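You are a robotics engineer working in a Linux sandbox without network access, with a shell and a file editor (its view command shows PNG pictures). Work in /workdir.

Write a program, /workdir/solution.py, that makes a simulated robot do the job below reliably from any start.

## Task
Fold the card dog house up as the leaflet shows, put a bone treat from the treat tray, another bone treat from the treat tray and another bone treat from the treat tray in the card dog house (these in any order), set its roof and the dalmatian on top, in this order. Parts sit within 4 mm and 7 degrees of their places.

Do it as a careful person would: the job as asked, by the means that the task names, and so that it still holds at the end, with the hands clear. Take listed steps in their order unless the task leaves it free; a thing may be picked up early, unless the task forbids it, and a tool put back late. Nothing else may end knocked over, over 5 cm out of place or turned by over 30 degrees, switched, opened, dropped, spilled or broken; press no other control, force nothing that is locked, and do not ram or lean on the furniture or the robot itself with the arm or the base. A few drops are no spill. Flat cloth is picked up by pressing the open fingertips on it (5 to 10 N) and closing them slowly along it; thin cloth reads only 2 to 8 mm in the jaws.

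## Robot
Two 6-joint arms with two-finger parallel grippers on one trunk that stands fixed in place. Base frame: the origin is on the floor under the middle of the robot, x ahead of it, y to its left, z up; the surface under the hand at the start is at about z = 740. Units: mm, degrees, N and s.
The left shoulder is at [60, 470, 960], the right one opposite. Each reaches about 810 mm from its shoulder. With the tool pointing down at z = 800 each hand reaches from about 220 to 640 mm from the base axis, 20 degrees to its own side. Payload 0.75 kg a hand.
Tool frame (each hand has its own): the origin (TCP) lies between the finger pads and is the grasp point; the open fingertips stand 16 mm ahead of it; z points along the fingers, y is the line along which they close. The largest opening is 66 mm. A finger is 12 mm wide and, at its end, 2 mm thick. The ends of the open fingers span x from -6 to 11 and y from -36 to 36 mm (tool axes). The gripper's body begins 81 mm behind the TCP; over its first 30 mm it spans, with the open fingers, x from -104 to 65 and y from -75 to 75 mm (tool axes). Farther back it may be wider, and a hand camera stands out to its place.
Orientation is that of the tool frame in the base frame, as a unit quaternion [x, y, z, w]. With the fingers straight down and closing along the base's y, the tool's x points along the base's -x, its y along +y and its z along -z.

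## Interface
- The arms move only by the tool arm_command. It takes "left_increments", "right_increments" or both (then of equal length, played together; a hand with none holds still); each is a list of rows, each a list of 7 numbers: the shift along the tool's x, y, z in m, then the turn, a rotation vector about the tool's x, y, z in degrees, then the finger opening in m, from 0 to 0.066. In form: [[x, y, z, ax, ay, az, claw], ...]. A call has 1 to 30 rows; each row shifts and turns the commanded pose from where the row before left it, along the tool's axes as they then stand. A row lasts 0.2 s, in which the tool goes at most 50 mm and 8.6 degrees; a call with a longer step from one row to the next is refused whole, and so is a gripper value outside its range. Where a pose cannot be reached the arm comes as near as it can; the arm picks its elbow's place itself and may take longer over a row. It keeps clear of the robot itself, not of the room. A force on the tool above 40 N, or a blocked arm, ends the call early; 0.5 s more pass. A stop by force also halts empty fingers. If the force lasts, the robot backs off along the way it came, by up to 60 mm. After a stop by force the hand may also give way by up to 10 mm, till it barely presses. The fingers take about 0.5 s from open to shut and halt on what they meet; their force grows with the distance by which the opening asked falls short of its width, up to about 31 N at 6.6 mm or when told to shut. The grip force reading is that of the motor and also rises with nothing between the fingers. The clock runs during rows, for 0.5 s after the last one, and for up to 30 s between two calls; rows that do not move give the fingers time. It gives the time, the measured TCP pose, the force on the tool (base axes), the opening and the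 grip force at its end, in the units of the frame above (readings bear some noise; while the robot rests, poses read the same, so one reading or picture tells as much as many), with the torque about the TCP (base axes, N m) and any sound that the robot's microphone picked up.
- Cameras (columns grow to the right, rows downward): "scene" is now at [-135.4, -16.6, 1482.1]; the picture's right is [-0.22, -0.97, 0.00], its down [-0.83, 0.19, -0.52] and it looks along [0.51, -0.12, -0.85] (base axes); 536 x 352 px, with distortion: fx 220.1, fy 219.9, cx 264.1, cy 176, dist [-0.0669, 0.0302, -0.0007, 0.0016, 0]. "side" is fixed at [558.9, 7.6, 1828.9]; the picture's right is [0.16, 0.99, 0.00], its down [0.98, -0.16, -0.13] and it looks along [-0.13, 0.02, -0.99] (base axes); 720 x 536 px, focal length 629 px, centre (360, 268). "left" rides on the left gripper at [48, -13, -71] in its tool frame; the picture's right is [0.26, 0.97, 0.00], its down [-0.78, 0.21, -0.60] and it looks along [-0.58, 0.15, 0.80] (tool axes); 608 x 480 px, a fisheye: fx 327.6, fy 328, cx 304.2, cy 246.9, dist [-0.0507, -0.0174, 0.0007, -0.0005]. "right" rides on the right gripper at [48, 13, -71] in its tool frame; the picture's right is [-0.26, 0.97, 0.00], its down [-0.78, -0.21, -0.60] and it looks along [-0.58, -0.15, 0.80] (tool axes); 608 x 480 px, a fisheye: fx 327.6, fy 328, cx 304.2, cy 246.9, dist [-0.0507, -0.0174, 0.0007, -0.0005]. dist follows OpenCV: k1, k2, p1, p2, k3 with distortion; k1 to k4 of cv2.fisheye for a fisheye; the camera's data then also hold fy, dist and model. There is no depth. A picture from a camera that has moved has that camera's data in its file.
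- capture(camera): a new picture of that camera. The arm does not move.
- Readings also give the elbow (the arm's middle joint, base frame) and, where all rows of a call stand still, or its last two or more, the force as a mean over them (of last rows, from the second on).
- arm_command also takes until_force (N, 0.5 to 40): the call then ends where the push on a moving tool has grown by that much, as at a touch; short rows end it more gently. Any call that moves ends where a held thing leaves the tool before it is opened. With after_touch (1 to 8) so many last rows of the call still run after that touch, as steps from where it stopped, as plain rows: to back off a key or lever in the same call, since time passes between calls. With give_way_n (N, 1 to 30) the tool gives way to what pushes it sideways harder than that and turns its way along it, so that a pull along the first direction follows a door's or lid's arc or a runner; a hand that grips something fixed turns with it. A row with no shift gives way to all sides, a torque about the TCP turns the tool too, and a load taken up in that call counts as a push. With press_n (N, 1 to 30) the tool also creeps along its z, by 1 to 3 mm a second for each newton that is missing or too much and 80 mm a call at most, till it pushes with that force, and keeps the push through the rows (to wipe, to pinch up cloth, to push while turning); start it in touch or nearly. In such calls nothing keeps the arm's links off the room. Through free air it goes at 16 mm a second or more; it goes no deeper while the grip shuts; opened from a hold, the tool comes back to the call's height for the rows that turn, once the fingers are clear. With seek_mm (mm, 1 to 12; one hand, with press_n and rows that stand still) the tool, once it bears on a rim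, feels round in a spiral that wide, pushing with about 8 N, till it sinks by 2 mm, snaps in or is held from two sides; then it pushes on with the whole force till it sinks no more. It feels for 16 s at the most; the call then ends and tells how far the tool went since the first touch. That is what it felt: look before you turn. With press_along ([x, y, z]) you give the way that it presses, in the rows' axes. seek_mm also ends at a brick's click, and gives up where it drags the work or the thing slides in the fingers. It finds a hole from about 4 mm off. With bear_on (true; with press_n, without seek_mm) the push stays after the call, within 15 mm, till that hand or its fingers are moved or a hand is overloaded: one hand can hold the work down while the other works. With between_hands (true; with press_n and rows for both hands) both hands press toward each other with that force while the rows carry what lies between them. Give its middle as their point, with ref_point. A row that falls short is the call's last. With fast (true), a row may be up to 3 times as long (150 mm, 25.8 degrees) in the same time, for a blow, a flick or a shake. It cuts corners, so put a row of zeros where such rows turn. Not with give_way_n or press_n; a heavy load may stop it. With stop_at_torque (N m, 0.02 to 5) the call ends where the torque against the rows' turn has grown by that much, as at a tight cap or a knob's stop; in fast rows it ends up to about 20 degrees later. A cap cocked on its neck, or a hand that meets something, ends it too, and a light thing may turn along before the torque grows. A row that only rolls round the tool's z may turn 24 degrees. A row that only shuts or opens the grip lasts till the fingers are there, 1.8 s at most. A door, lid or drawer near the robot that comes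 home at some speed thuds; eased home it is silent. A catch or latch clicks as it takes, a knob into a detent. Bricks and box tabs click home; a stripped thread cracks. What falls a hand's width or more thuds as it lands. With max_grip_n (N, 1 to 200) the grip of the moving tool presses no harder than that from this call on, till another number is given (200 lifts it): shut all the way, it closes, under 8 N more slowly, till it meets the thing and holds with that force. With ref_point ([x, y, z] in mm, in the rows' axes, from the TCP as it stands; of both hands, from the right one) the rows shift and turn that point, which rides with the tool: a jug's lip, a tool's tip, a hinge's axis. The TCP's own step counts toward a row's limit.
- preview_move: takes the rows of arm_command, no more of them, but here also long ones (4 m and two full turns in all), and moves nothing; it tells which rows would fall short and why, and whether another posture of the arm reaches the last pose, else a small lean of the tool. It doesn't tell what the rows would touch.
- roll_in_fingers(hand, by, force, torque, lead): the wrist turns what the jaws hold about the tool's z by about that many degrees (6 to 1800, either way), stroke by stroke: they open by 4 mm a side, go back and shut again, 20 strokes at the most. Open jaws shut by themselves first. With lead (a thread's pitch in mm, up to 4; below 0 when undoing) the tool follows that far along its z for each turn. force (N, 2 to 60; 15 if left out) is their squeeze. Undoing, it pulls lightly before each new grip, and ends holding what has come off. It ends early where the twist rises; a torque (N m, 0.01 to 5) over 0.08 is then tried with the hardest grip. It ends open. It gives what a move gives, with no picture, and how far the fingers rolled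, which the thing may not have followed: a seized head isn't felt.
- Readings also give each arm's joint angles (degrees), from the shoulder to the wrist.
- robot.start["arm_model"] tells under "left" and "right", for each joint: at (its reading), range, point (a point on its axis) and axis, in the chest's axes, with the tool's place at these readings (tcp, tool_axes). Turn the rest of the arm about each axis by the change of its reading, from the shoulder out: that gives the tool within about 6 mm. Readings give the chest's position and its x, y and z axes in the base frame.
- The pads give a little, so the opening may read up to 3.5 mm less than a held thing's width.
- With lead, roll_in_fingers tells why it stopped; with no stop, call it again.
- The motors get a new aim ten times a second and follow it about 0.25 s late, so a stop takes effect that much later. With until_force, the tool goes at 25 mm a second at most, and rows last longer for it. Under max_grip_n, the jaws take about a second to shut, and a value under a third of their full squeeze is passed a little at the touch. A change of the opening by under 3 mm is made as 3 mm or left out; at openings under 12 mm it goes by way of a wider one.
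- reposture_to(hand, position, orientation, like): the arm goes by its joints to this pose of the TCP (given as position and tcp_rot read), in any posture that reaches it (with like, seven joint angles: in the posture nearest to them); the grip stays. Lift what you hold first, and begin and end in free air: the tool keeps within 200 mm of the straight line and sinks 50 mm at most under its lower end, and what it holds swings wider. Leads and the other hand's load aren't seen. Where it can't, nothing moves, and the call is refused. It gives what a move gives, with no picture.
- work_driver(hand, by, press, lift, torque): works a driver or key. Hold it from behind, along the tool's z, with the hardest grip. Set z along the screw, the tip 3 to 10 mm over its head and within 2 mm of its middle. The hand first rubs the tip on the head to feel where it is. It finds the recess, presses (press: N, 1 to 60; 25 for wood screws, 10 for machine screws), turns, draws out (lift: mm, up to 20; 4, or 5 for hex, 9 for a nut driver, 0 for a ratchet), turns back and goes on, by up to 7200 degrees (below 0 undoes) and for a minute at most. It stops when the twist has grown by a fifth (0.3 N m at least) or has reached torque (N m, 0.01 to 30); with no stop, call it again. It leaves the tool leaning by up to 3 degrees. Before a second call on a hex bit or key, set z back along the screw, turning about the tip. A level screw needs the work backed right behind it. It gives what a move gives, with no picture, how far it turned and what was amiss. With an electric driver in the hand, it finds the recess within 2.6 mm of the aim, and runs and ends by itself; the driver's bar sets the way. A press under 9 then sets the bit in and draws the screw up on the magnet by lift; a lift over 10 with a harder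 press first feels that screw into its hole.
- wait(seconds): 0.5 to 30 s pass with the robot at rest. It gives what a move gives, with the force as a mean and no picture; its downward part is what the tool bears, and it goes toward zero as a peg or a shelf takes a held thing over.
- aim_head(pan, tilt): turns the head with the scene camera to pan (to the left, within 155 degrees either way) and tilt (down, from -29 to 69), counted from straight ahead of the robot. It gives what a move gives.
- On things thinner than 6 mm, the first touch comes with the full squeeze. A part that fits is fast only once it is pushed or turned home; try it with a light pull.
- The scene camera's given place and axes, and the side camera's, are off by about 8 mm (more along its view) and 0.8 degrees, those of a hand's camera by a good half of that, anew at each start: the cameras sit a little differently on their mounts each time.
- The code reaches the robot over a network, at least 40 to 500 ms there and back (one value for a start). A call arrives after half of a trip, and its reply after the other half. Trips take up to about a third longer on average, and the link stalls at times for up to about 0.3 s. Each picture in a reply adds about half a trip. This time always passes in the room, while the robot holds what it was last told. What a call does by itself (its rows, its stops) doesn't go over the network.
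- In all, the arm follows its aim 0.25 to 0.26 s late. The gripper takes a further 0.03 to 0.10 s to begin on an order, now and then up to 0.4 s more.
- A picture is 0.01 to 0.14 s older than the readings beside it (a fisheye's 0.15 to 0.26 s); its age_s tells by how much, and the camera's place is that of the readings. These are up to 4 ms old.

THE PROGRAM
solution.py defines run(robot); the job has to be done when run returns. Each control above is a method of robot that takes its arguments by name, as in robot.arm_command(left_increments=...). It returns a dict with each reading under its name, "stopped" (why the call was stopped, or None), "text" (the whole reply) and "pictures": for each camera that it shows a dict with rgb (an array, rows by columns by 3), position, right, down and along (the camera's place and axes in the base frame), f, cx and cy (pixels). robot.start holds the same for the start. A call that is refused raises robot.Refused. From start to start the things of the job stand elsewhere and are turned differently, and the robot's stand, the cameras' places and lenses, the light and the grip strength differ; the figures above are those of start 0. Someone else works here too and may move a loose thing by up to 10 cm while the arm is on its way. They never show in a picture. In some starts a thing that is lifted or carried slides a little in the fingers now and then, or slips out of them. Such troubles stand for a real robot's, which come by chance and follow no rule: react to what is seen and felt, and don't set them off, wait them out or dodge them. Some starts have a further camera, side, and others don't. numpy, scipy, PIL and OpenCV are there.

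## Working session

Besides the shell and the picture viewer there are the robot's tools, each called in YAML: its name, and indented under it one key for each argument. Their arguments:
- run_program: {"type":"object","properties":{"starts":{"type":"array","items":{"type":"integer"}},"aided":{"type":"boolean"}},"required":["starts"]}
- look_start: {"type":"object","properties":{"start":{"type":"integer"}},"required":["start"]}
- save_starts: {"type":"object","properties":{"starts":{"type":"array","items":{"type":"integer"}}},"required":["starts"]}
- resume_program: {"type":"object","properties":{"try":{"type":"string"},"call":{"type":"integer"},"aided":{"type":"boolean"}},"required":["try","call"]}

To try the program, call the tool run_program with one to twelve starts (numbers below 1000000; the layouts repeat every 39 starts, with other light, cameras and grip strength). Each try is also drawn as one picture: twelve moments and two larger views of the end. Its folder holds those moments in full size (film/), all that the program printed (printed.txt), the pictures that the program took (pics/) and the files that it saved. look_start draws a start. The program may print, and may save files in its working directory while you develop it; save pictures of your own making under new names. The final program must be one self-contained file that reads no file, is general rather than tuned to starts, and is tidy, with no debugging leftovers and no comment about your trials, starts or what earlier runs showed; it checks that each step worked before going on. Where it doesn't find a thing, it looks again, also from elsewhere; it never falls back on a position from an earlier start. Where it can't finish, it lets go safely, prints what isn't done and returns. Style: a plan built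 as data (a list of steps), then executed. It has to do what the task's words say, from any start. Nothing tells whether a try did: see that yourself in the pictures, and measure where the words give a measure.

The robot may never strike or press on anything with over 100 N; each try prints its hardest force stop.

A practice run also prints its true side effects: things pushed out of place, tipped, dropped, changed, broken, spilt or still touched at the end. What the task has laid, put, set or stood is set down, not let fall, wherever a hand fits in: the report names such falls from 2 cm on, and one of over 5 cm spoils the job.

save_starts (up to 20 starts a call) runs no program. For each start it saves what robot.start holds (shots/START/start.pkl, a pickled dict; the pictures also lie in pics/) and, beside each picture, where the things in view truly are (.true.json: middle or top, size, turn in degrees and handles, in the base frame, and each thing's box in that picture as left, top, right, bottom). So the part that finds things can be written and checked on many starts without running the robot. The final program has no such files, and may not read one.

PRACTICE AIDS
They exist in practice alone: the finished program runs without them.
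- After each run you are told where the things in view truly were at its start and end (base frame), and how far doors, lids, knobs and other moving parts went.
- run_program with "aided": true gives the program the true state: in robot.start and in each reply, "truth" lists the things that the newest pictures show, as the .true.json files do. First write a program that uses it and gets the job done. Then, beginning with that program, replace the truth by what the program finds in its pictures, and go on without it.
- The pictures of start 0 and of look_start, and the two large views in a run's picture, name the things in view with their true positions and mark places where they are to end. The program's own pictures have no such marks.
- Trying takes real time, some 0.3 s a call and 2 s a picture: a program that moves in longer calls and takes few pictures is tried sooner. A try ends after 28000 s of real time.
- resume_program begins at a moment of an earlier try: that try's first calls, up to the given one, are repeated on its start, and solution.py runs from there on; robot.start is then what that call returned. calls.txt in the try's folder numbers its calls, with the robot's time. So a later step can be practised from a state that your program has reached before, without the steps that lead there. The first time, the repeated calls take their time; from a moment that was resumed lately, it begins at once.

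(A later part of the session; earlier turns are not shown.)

run_program:
  starts: [52,60,59,61,62,63]
  aided: true

```text
start 52: the program ran to its end; ended at 294 s after 160 calls; force stops 1, the hardest at 48 N; side effects: none; picture: runs/043_start52/film.png
truly, at the start (base frame, mm): card dog house middle [290.0, -76.0, 741.0], turned 150.0 degrees; bone treat middle [460.0, 207.0, 753.0], turned -143.0 degrees; card dog house inside top [288.0, -79.0, 742.0], turned 150.0 degrees; bone treat middle [433.0, 263.0, 753.0], turned -150.0 degrees; bone treat middle [406.0, 319.0, 753.0], turned -157.0 degrees; red dog house roof middle [403.0, -289.0, 793.0], turned 56.0 degrees; stamped dalmatian middle [278.0, -328.0, 804.0], turned -106.0 degrees; card dog house left inner wall middle [422.0, -154.0, 741.0], turned to 0.0 degrees (shut 90.0, open 0.0); card dog house left back ear middle [330.0, -192.0, 741.0], turned to 0.0 degrees (shut 90.0, open 0.0); card dog house left wall top middle [398.0, -139.0, 741.0], turned to 0.0 degrees (shut 90.0, open 0.0); card dog house left outer wall middle [374.0, -125.0, 741.0], turned to -0.0 degrees (shut 90.0, open 0.0); roof holder middle [353.0, -349.0, 754.0], turned -106.0 degrees; card dog house left front ear middle [411.0, -54.0, 741.0], turned to -0.0 degrees (shut 90.0, open 0.0); card dog house back gable middle [241.0, -160.0, 741.0], turned to 0.0 degrees (shut 90.0, open 0.0); card dog house front gable middle [340.0, 8.0, 741.0], turned to -0.0 degrees (shut 90.0, open 0.0); card dog house right front ear middle [251.0, 40.0, 741.0], turned to 0.0 degrees (shut 90.0, open 0.0)
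truly, at the end (base frame, mm): card dog house middle [375.0, -100.0, 741.0], turned 159.0 degrees; bone treat middle [460.0, 207.0, 753.0], turned -143.0 degrees; card dog house inside top [374.0, -103.0, 742.0], turned 159.0 degrees; bone treat middle [433.0, 263.0, 753.0], turned -150.0 degrees; bone treat middle [406.0, 319.0, 753.0], turned -157.0 degrees; red dog house roof middle [409.0, -324.0, 792.0], turned 55.0 degrees; stamped dalmatian middle [278.0, -328.0, 804.0], turned -106.0 degrees; roof holder middle [352.0, -349.0, 754.0], turned -106.0 degrees; treat tray middle [433.0, 263.0, 746.0], turned -150.0 degrees; card dog house back gable middle [340.0, -191.0, 741.0], turned to -0.1 degrees (shut 90.0, open 0.0); card dog house right back ear middle [260.0, -141.0, 742.0], turned to 1.3 degrees (shut 90.0, open 0.0); card dog house left back ear middle [433.0, -208.0, 741.0], turned to 0.1 degrees (shut 90.0, open 0.0); card dog house right outer wall middle [285.0, -65.0, 741.0], turned to -0.3 degrees (shut 90.0, open 0.0); card dog house left outer wall middle [466.0, -135.0, 741.0], turned to -0.0 degrees (shut 90.0, open 0.0); card dog house right wall top middle [259.0, -54.0, 741.0], turned to 0.5 degrees (shut 90.0, open 0.0); card dog house left wall top middle [492.0, -145.0, 741.0], turned to 0.0 degrees (shut 90.0, open 0.0)
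truly, parts that move: card dog house left inner wall turns from 90 (shut) to 0 (open) degrees: 0 at the start, 0 to 0 on the way, -0 at the end; card dog house left back ear turns from 90 (shut) to 0 (open) degrees: 0 at the start, 0 to 0.1 on the way, 0.1 at the end; card dog house left wall top turns from 90 (shut) to 0 (open) degrees: 0 at the start, -0.1 to 0 on the way, 0 at the end; card dog house left outer wall turns from 90 (shut) to 0 (open) degrees: -0 at the start, -0.1 to 0.2 on the way, -0 at the end; card dog house left front ear turns from 90 (shut) to 0 (open) degrees: -0 at the start, -0.1 to -0 on the way, 0 at the end; card dog house back gable turns from 90 (shut) to 0 (open) degrees: 0 at the start, -0.1 to 0 on the way, -0.1 at the end; card dog house front gable turns from 90 (shut) to 0 (open) degrees: -0 at the start, -0 to 92.8 on the way, 52.1 at the end; card dog house right front ear turns from 90 (shut) to 0 (open) degrees: 0 at the start, -1.4 to 1 on the way, -1.4 at the end
Trying to raise the first gable: stopped in row 4 (left hand): the force on the tool passed its limit at 48 N (the readings are from after the stop); the commanded pose is now the measured one
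Trying to raise the second gable: the card house is not to be seen
Trying to raise the second gable: the card house is not to be seen
Trying to raise the second gable: the card house is not to be seen
Trying to raise the second gable: the card house is not to be seen
Trying to raise the second gable: the card house is not to be seen
Not done: raise the second gable; fold the ears of one side in; fold the ears of the other side in; raise one wall and lock it over its ears; raise the other wall and lock it over its ears; set the house between the hands and find its door; put the first treat in; put the second treat in; put the third treat in; set the roof on; set the dalmatian on top

start 60: the program ran to its end; ended at 1104 s after 605 calls; force stops 0; side effects: none; picture: runs/043_start60/film.png
truly, at the start (base frame, mm): card dog house middle [449.0, -22.0, 741.0], turned -26.0 degrees; bone treat middle [561.0, 237.0, 753.0], turned -157.0 degrees; card dog house inside top [451.0, -18.0, 742.0], turned -26.0 degrees; bone treat middle [540.0, 295.0, 753.0], turned -164.0 degrees; bone treat middle [581.0, 178.0, 753.0], turned -150.0 degrees; red dog house roof middle [543.0, -301.0, 792.0], turned -98.0 degrees; stamped dalmatian middle [453.0, -387.0, 804.0], turned -88.0 degrees; card dog house left back ear middle [401.0, 92.0, 741.0], turned to 0.0 degrees (shut 90.0, open 0.0); card dog house left inner wall middle [312.0, 46.0, 741.0], turned to -0.0 degrees (shut 90.0, open 0.0); card dog house left wall top middle [337.0, 34.0, 741.0], turned to -0.0 degrees (shut 90.0, open 0.0); card dog house left outer wall middle [362.0, 21.0, 741.0], turned to 0.0 degrees (shut 90.0, open 0.0); card dog house left front ear middle [331.0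, -53.0, 741.0], turned to -0.0 degrees (shut 90.0, open 0.0); card dog house front gable middle [406.0, -109.0, 741.0], turned to -0.0 degrees (shut 90.0, open 0.0); card dog house back gable middle [492.0, 66.0, 741.0], turned to -0.0 degrees (shut 90.0, open 0.0); card dog house right front ear middle [497.0, -135.0, 741.0], turned to 0.0 degrees (shut 90.0, open 0.0); card dog house right outer wall middle [536.0, -64.0, 741.0], turned to 0.0 degrees (shut 90.0, open 0.0)
truly, at the end (base frame, mm): card dog house middle [376.0, -21.0, 741.0], turned 178.0 degrees; bone treat middle [376.0, -18.0, 750.0], turned -91.0 degrees; card dog house inside top [375.0, -25.0, 742.0], turned 178.0 degrees; bone treat middle [345.0, -22.0, 750.0], turned 88.0 degrees; bone treat middle [410.0, -22.0, 750.0], turned 88.0 degrees; red dog house roof middle [376.0, -20.0, 825.0], turned -2.0 degrees; stamped dalmatian middle [376.0, -20.0, 897.0], turned 178.0 degrees; roof holder middle [531.0, -383.0, 754.0], turned -88.0 degrees; card dog house back gable middle [373.0, -78.0, 783.0], turned to 88.6 degrees (shut 90.0, open 0.0); card dog house right back ear middle [306.0, -50.0, 766.0], turned to 89.5 degrees (shut 90.0, open 0.0); card dog house right wall top middle [307.0, -18.0, 793.0], turned to 89.6 degrees (shut 90.0, open 0.0); treat tray middle [561.0, 237.0, 746.0], turned -157.0 degrees
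truly, parts that move: card dog house left back ear turns from 90 (shut) to 0 (open) degrees: 0 at the start, -12.2 to 154.5 on the way, 89.5 at the end; card dog house left inner wall turns from 90 (shut) to 0 (open) degrees: -0 at the start, -0 to 97.7 on the way, 90 at the end; card dog house left wall top turns from 90 (shut) to 0 (open) degrees: -0 at the start, -0 to 100.1 on the way, 89.2 at the end; card dog house left outer wall turns from 90 (shut) to 0 (open) degrees: 0 at the start, 0 to 90.5 on the way, 89.5 at the end; card dog house left front ear turns from 90 (shut) to 0 (open) degrees: -0 at the start, -11.6 to 138.9 on the way, 89.5 at the end; card dog house front gable turns from 90 (shut) to 0 (open) degrees: -0 at the start, -0 to 146.7 on the way, 89.1 at the end; card dog house back gable turns from 90 (shut) to 0 (open) degrees: -0 at the start, -0 to 146.9 on the way, 88.6 at the end; card dog house right front ear turns from 90 (shut) to 0 (open) degrees: 0 at the start, -11.6 to 151.1 on the way, 89.5 at the end
Trying to raise the second gable: the house is not where it was
Trying to raise the second gable: the house is not where it was
Trying to raise the second gable: the house is not where it was
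All steps are done.

start 59: the program ran to its end; ended at 1200 s after 625 calls; force stops 1, the hardest at 40 N; side effects: none; picture: runs/043_start59/film.png
truly, at the start (base frame, mm): card dog house middle [426.0, 144.0, 741.0], turned -55.0 degrees; bone treat middle [399.0, 433.0, 753.0], turned 59.0 degrees; card dog house inside top [430.0, 147.0, 742.0], turned -55.0 degrees; bone treat middle [344.0, 462.0, 753.0], turned 66.0 degrees; bone treat middle [289.0, 491.0, 753.0], turned 73.0 degrees; red dog house roof middle [470.0, -292.0, 792.0], turned 91.0 degrees; stamped dalmatian middle [298.0, -247.0, 804.0], turned -78.0 degrees; card dog house left inner wall middle [339.0, 270.0, 741.0], turned to -0.0 degrees (shut 90.0, open 0.0); card dog house left wall top middle [355.0, 247.0, 741.0], turned to -0.0 degrees (shut 90.0, open 0.0); card dog house left outer wall middle [371.0, 224.0, 741.0], turned to 0.0 degrees (shut 90.0, open 0.0); treat tray middle [344.0, 462.0, 746.0], turned 66.0 degrees; card dog house left back ear middle [440.0, 267.0, 741.0], turned to 0.0 degrees (shut 90.0, open 0.0); card dog house front gable middle [346.0, 89.0, 741.0], turned to -0.0 degrees (shut 90.0, open 0.0); card dog house right front ear middle [413.0, 22.0, 741.0], turned to 0.0 degrees (shut 90.0, open 0.0); card dog house left front ear middle [307.0, 175.0, 741.0], turned to -0.0 degrees (shut 90.0, open 0.0); card dog house right outer wall middle [482.0, 65.0, 741.0], turned to 0.0 degrees (shut 90.0, open 0.0)
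truly, at the end (base frame, mm): card dog house middle [368.0, -3.0, 741.0], turned 0.0 degrees; bone treat middle [367.0, -1.0, 750.0], turned -89.0 degrees; card dog house inside top [368.0, 1.0, 742.0], turned 0.0 degrees; bone treat middle [335.0, -2.0, 750.0], turned -90.0 degrees; bone treat middle [403.0, -1.0, 750.0], turned 91.0 degrees; red dog house roof middle [368.0, -4.0, 825.0], turned -180.0 degrees; stamped dalmatian middle [368.0, -5.0, 897.0], turned 1.0 degrees; treat tray middle [352.0, 459.0, 746.0], turned 66.0 degrees; roof holder middle [375.0, -230.0, 754.0], turned -78.0 degrees; card dog house front gable middle [368.0, -60.0, 783.0], turned to 89.1 degrees (shut 90.0, open 0.0); card dog house back gable middle [367.0, 53.0, 783.0], turned to 89.6 degrees (shut 90.0, open 0.0); card dog house left front ear middle [299.0, -36.0, 766.0], turned to 89.5 degrees (shut 90.0, open 0.0)
truly, parts that move: card dog house left inner wall turns from 90 (shut) to 0 (open) degrees: -0 at the start, -0.3 to 96.1 on the way, 90.1 at the end; card dog house left wall top turns from 90 (shut) to 0 (open) degrees: -0 at the start, -0 to 100.7 on the way, 89.4 at the end; card dog house left outer wall turns from 90 (shut) to 0 (open) degrees: 0 at the start, -0.5 to 90.5 on the way, 89.5 at the end; card dog house left back ear turns from 90 (shut) to 0 (open) degrees: 0 at the start, -22.7 to 152 on the way, 89.5 at the end; card dog house front gable turns from 90 (shut) to 0 (open) degrees: -0 at the start, -0 to 158.7 on the way, 89.1 at the end; card dog house right front ear turns from 90 (shut) to 0 (open) degrees: 0 at the start, -51.9 to 152.3 on the way, 89.5 at the end; card dog house left front ear turns from 90 (shut) to 0 (open) degrees: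 -0 at the start, -51.9 to 140 on the way, 89.5 at the end; card dog house right outer wall turns from 90 (shut) to 0 (open) degrees: 0 at the start, -0.1 to 90.4 on the way, 89.5 at the end
Trying to raise the second gable: stopped in row 13 (left hand): the arm was blocked (hand on the other arm); the commanded pose is now the measured one
Drawing the left hand back: stopped in row 5 (left hand): the arm was blocked (hand on the other arm); the commanded pose is now the measured one
Trying to put the third treat in: stopped in row 1 (left hand): the force on the tool passed its limit at 40 N (the readings are from after the stop); the commanded pose is now the measured one
Trying to set the roof on: the roof is not where it was
All steps are done.

start 61: the program ran to its end; ended at 986 s after 527 calls; force stops 0; side effects: none; picture: runs/043_start61/film.png
truly, at the start (base frame, mm): card dog house middle [373.0, 66.0, 741.0], turned -76.0 degrees; bone treat middle [429.0, 328.0, 753.0], turned -6.0 degrees; card dog house inside top [377.0, 67.0, 742.0], turned -76.0 degrees; bone treat middle [432.0, 390.0, 753.0], turned 1.0 degrees; bone treat middle [435.0, 452.0, 753.0], turned 8.0 degrees; red dog house roof middle [447.0, -196.0, 793.0], turned 46.0 degrees; stamped dalmatian middle [294.0, -216.0, 804.0], turned -111.0 degrees; card dog house right front ear middle [318.0, -43.0, 741.0], turned to -0.0 degrees (shut 90.0, open 0.0); card dog house front gable middle [278.0, 42.0, 741.0], turned to -0.0 degrees (shut 90.0, open 0.0); card dog house left inner wall middle [335.0, 215.0, 741.0], turned to -0.0 degrees (shut 90.0, open 0.0); card dog house left wall top middle [342.0, 188.0, 741.0], turned to -0.0 degrees (shut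 90.0, open 0.0); card dog house right outer wall middle [397.0, -28.0, 741.0], turned to 0.0 degrees (shut 90.0, open 0.0); card dog house left outer wall middle [349.0, 160.0, 741.0], turned to 0.0 degrees (shut 90.0, open 0.0); card dog house right wall top middle [404.0, -55.0, 741.0], turned to -0.0 degrees (shut 90.0, open 0.0); card dog house left back ear middle [428.0, 176.0, 741.0], turned to 0.0 degrees (shut 90.0, open 0.0); card dog house right inner wall middle [411.0, -82.0, 741.0], turned to -0.0 degrees (shut 90.0, open 0.0)
truly, at the end (base frame, mm): card dog house middle [342.0, 2.0, 741.0], turned 178.0 degrees; bone treat middle [342.0, 6.0, 750.0], turned 91.0 degrees; card dog house inside top [342.0, -2.0, 742.0], turned 178.0 degrees; bone treat middle [311.0, 4.0, 750.0], turned 87.0 degrees; bone treat middle [375.0, 3.0, 750.0], turned 87.0 degrees; red dog house roof middle [342.0, 3.0, 825.0], turned 178.0 degrees; stamped dalmatian middle [342.0, 3.0, 897.0], turned 178.0 degrees; roof holder middle [367.0, -244.0, 754.0], turned -111.0 degrees; treat tray middle [432.0, 390.0, 746.0], turned 1.0 degrees; card dog house back gable middle [340.0, -55.0, 783.0], turned to 88.7 degrees (shut 90.0, open 0.0); card dog house front gable middle [343.0, 59.0, 783.0], turned to 89.4 degrees (shut 90.0, open 0.0); card dog house right back ear middle [272.0, -28.0, 766.0], turned to 89.5 degrees (shut 90.0, open 0.0); card dog house right front ear middle [274.0, 36.0, 766.0], turned to 89.5 degrees (shut 90.0, open 0.0)
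truly, parts that move: card dog house right front ear turns from 90 (shut) to 0 (open) degrees: -0 at the start, -27.1 to 149.4 on the way, 89.5 at the end; card dog house front gable turns from 90 (shut) to 0 (open) degrees: -0 at the start, -0 to 152 on the way, 89.4 at the end; card dog house left inner wall turns from 90 (shut) to 0 (open) degrees: -0 at the start, -0.1 to 97.8 on the way, 89.7 at the end; card dog house left wall top turns from 90 (shut) to 0 (open) degrees: -0 at the start, -0 to 100.5 on the way, 89.5 at the end; card dog house right outer wall turns from 90 (shut) to 0 (open) degrees: 0 at the start, -0.1 to 90.5 on the way, 89.5 at the end; card dog house left outer wall turns from 90 (shut) to 0 (open) degrees: 0 at the start, -0.1 to 90.4 on the way, 89.5 at the end; card dog house right wall top turns from 90 (shut) to 0 (open) degrees: -0 at the start, -0 to 101.4 on the way, 89.7 at the end; card dog house left back ear turns from 90 (shut) to 0 (open) degrees: 0 at the start, -27.6 to 150.3 on the way, 89.5 at the end
All steps are done.

start 62: the program ran to its end; ended at 213 s after 101 calls; force stops 0; side effects: none; picture: runs/043_start62/film.png
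truly, at the start (base frame, mm): card dog house middle [446.0, 55.0, 741.0], turned -112.0 degrees; bone treat middle [409.0, 349.0, 753.0], turned 108.0 degrees; card dog house inside top [450.0, 54.0, 742.0], turned -112.0 degrees; bone treat middle [471.0, 357.0, 753.0], turned 101.0 degrees; bone treat middle [533.0, 365.0, 753.0], turned 94.0 degrees; red dog house roof middle [436.0, -319.0, 792.0], turned -84.0 degrees; stamped dalmatian middle [283.0, -298.0, 804.0], turned -110.0 degrees; card dog house left front ear middle [406.0, 171.0, 741.0], turned to -0.0 degrees (shut 90.0, open 0.0); card dog house right front ear middle [337.0, -1.0, 741.0], turned to 0.0 degrees (shut 90.0, open 0.0); card dog house right inner wall middle [390.0, -87.0, 741.0], turned to -0.0 degrees (shut 90.0, open 0.0); card dog house front gable middle [356.0, 91.0, 741.0], turned to -0.0 degrees (shut 90.0, open 0.0); card dog house right wall top middle [400.0, -61.0, 741.0], turned to -0.0 degrees (shut 90.0, open 0.0); card dog house right outer wall middle [410.0, -35.0, 741.0], turned to 0.0 degrees (shut 90.0, open 0.0); card dog house left wall top middle [493.0, 172.0, 741.0], turned to -0.0 degrees (shut 90.0, open 0.0); card dog house left outer wall middle [482.0, 145.0, 741.0], turned to 0.0 degrees (shut 90.0, open 0.0); card dog house left inner wall middle [503.0, 197.0, 741.0], turned to -0.0 degrees (shut 90.0, open 0.0)
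truly, at the end (base frame, mm): card dog house middle [400.0, -12.0, 741.0], turned -180.0 degrees; bone treat middle [409.0, 349.0, 753.0], turned 108.0 degrees; card dog house inside top [400.0, -16.0, 742.0], turned -180.0 degrees; bone treat middle [471.0, 357.0, 753.0], turned 101.0 degrees; bone treat middle [533.0, 365.0, 753.0], turned 94.0 degrees; red dog house roof middle [436.0, -319.0, 792.0], turned -84.0 degrees; stamped dalmatian middle [283.0, -298.0, 804.0], turned -110.0 degrees; roof holder middle [357.0, -324.0, 754.0], turned -110.0 degrees; treat tray middle [471.0, 357.0, 746.0], turned 101.0 degrees; card dog house right back ear middle [307.0, -92.0, 742.0], turned to 1.3 degrees (shut 90.0, open 0.0); card dog house back gable middle [400.0, -109.0, 741.0], turned to 0.0 degrees (shut 90.0, open 0.0); card dog house right front ear middle [307.0, 50.0, 765.0], turned to 0.7 degrees (shut 90.0, open 0.0); card dog house front gable middle [400.0, 55.0, 781.0], turned to 75.7 degrees (shut 90.0, open 0.0)
truly, parts that move: card dog house left front ear turns from 90 (shut) to 0 (open) degrees: -0 at the start, -0 to -0 on the way, 0 at the end; card dog house right front ear turns from 90 (shut) to 0 (open) degrees: 0 at the start, 0 to 1.3 on the way, 0.7 at the end; card dog house right inner wall turns from 90 (shut) to 0 (open) degrees: -0 at the start, -0 to -0 on the way, 0 at the end; card dog house front gable turns from 90 (shut) to 0 (open) degrees: -0 at the start, -0 to 128.5 on the way, 75.7 at the end; card dog house right wall top turns from 90 (shut) to 0 (open) degrees: -0 at the start, -0 to 0.4 on the way, 0.4 at the end; card dog house right outer wall turns from 90 (shut) to 0 (open) degrees: 0 at the start, 0 to 0.8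 on the way, -0 at the end; card dog house left wall top turns from 90 (shut) to 0 (open) degrees: -0 at the start, -0 to -0 on the way, -0 at the end; card dog house left outer wall turns from 90 (shut) to 0 (open) degrees: 0 at the start, 0 to 0 on the way, 0 at the end
Trying to raise the second gable: the card house is not to be seen
Trying to raise the second gable: the card house is not to be seen
Trying to raise the second gable: the card house is not to be seen
Trying to raise the second gable: the card house is not to be seen
Trying to raise the second gable: the card house is not to be seen
Not done: raise the second gable; fold the ears of one side in; fold the ears of the other side in; raise one wall and lock it over its ears; raise the other wall and lock it over its ears; set the house between the hands and find its door; put the first treat in; put the second treat in; put the third treat in; set the roof on; set the dalmatian on top

start 63: the program ran to its end; ended at 1074 s after 527 calls; force stops 0; side effects: none; picture: runs/043_start63/film.png
truly, at the start (base frame, mm): card dog house middle [368.0, 122.0, 741.0], turned 103.0 degrees; bone treat middle [428.0, 378.0, 753.0], turned 73.0 degrees; card dog house inside top [364.0, 121.0, 742.0], turned 103.0 degrees; bone treat middle [368.0, 392.0, 753.0], turned 80.0 degrees; bone treat middle [308.0, 407.0, 753.0], turned 87.0 degrees; red dog house roof middle [433.0, -268.0, 792.0], turned 165.0 degrees; stamped dalmatian middle [280.0, -270.0, 804.0], turned -73.0 degrees; card dog house left inner wall middle [404.0, -27.0, 741.0], turned to -0.0 degrees (shut 90.0, open 0.0); card dog house left wall top middle [397.0, 0.0, 741.0], turned to -0.0 degrees (shut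 90.0, open 0.0); card dog house left back ear middle [311.0, 13.0, 741.0], turned to 0.0 degrees (shut 90.0, open 0.0); card dog house left outer wall middle [390.0, 28.0, 741.0], turned to 0.0 degrees (shut 90.0, open 0.0); card dog house left front ear middle [468.0, 50.0, 741.0], turned to -0.0 degrees (shut 90.0, open 0.0); card dog house back gable middle [273.0, 99.0, 741.0], turned to -0.0 degrees (shut 90.0, open 0.0); roof holder middle [355.0, -247.0, 754.0], turned -73.0 degrees; treat tray middle [368.0, 392.0, 746.0], turned 80.0 degrees; card dog house right inner wall middle [332.0, 271.0, 741.0], turned to -0.0 degrees (shut 90.0, open 0.0)
truly, at the end (base frame, mm): card dog house middle [378.0, 3.0, 745.0], turned 92.0 degrees; bone treat middle [428.0, 378.0, 753.0], turned 73.0 degrees; card dog house inside top [374.0, 3.0, 746.0], turned 92.0 degrees; bone treat middle [368.0, 392.0, 753.0], turned 80.0 degrees; bone treat middle [308.0, 407.0, 753.0], turned 87.0 degrees; red dog house roof middle [433.0, -274.0, 792.0], turned 168.0 degrees; stamped dalmatian middle [280.0, -281.0, 804.0], turned -84.0 degrees; card dog house back gable middle [305.0, 3.0, 783.0], turned to 66.1 degrees (shut 90.0, open 0.0); card dog house right inner wall middle [373.0, 125.0, 783.0], turned to 1.5 degrees (shut 90.0, open 0.0); card dog house left back ear middle [336.0, -72.0, 781.0], turned to 73.1 degrees (shut 90.0, open 0.0); card dog house right front ear middle [407.0, 74.0, 766.0], turned to 90.5 degrees (shut 90.0, open 0.0); card dog house right wall top middle [373.0, 125.0, 755.0], turned to 75.4 degrees (shut 90.0, open 0.0); card dog house front gable middle [434.0, 8.0, 787.0], turned to 89.6 degrees (shut 90.0, open 0.0); card dog house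 right outer wall middle [374.0, 100.0, 747.0], turned to 15.7 degrees (shut 90.0, open 0.0); card dog house right back ear middle [308.0, 95.0, 762.0], turned to -0.9 degrees (shut 90.0, open 0.0); card dog house left front ear middle [412.0, -66.0, 774.0], turned to 81.7 degrees (shut 90.0, open 0.0)
truly, parts that move: card dog house left inner wall turns from 90 (shut) to 0 (open) degrees: -0 at the start, -0.5 to 0.5 on the way, -0 at the end; card dog house left wall top turns from 90 (shut) to 0 (open) degrees: -0 at the start, -0.4 to 6.2 on the way, -0 at the end; card dog house left back ear turns from 90 (shut) to 0 (open) degrees: 0 at the start, -1.4 to 150.6 on the way, 73.1 at the end; card dog house left outer wall turns from 90 (shut) to 0 (open) degrees: 0 at the start, -0.2 to 7 on the way, 0.9 at the end; card dog house left front ear turns from 90 (shut) to 0 (open) degrees: -0 at the start, -27.5 to 139.9 on the way, 81.7 at the end; card dog house back gable turns from 90 (shut) to 0 (open) degrees: -0 at the start, -0 to 129.1 on the way, 66.1 at the end; card dog house right inner wall turns from 90 (shut) to 0 (open) degrees: -0 at the start, -5.7 to 13.1 on the way, 1.5 at the end; card dog house right wall top turns from 90 (shut) to 0 (open) degrees: -0 at the start, -1.4 to 141.6 on the way, 75.4 at the end
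Trying to fold the ears of the other side in: the house is not where it was
Trying to raise one wall and lock it over its ears: the wall's tabs didn't click
Trying to raise one wall and lock it over its ears: the house is not where it was
Trying to raise one wall and lock it over its ears: the house is not where it was
Trying to raise one wall and lock it over its ears: the house is not where it was
Trying to raise one wall and lock it over its ears: the wall doesn't shut
Not done: raise one wall and lock it over its ears; raise the other wall and lock it over its ears; set the house between the hands and find its door; put the first treat in; put the second treat in; put the third treat in; set the roof on; set the dalmatian on top
```

```bash
cd /workdir && wc -l src/*.py dev/* && ls runs | tail -30
```

```text
    158 src/a_geom.py
    194 src/b_camera.py
    274 src/c_arm.py
    101 src/d_house.py
    178 src/e_see.py
     83 src/f_room.py
    161 src/g_parts.py
    179 src/h_bench.py
    143 src/i_shift.py
    292 src/j_fold.py
    314 src/k_fill.py
     70 src/z_plan.py
     46 dev/an.py
     20 dev/an2.py
     38 dev/base0.py
     45 dev/bot.py
     43 dev/cam.py
     16 dev/dog0.py
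      2 dev/e10.py
     22 dev/e11.py
     12 dev/e12.py
     20 dev/e13.py
     17 dev/e2.py
     15 dev/e3.py
     27 dev/e4.py
     18 dev/e5.py
     23 dev/e6.py
     12 dev/e7.py
     16 dev/e8.py
     14 dev/e9.py
      2 dev/ed.py
     44 dev/exp.py
     35 dev/fing.py
     98 dev/fit.py
     14 dev/geo.py
    114 dev/harness.py
     33 dev/kin.py
     69 dev/lab.py
     30 dev/lib.py
      7 dev/mk.sh
     11 dev/mont.py
      9 dev/moved.py
    213 dev/prim.py
    130 dev/prim_old.py
     10 dev/rect.py
     56 dev/roof0.py
     10 dev/sh.py
      0 dev/src_old
     27 dev/t.py
     17 dev/t10.py
     12 dev/t11.py
     14 dev/t12.py
     24 dev/t13.py
     11 dev/t14.py
     21 dev/t15.py
     17 dev/t16.py
      8 dev/t17.py
      8 dev/t2.py
     16 dev/t20.py
     20 dev/t21.py
     20 dev/t22.py
     20 dev/t23.py
     17 dev/t3.py
     14 dev/t4.py
     34 dev/t5.py
      9 dev/t6.py
     12 dev/t7.py
     13 dev/t8.py
     22 dev/t9.py
     12 dev/table.py
      3 dev/tl.py
     13 dev/top.py
     14 dev/top2.py
      8 dev/truth.py
     20 dev/tv1.py
     21 dev/x1.py
     16 dev/x2.py
     23 dev/x3.py
   3924 totalwc: dev/src_old: Is a directory
```

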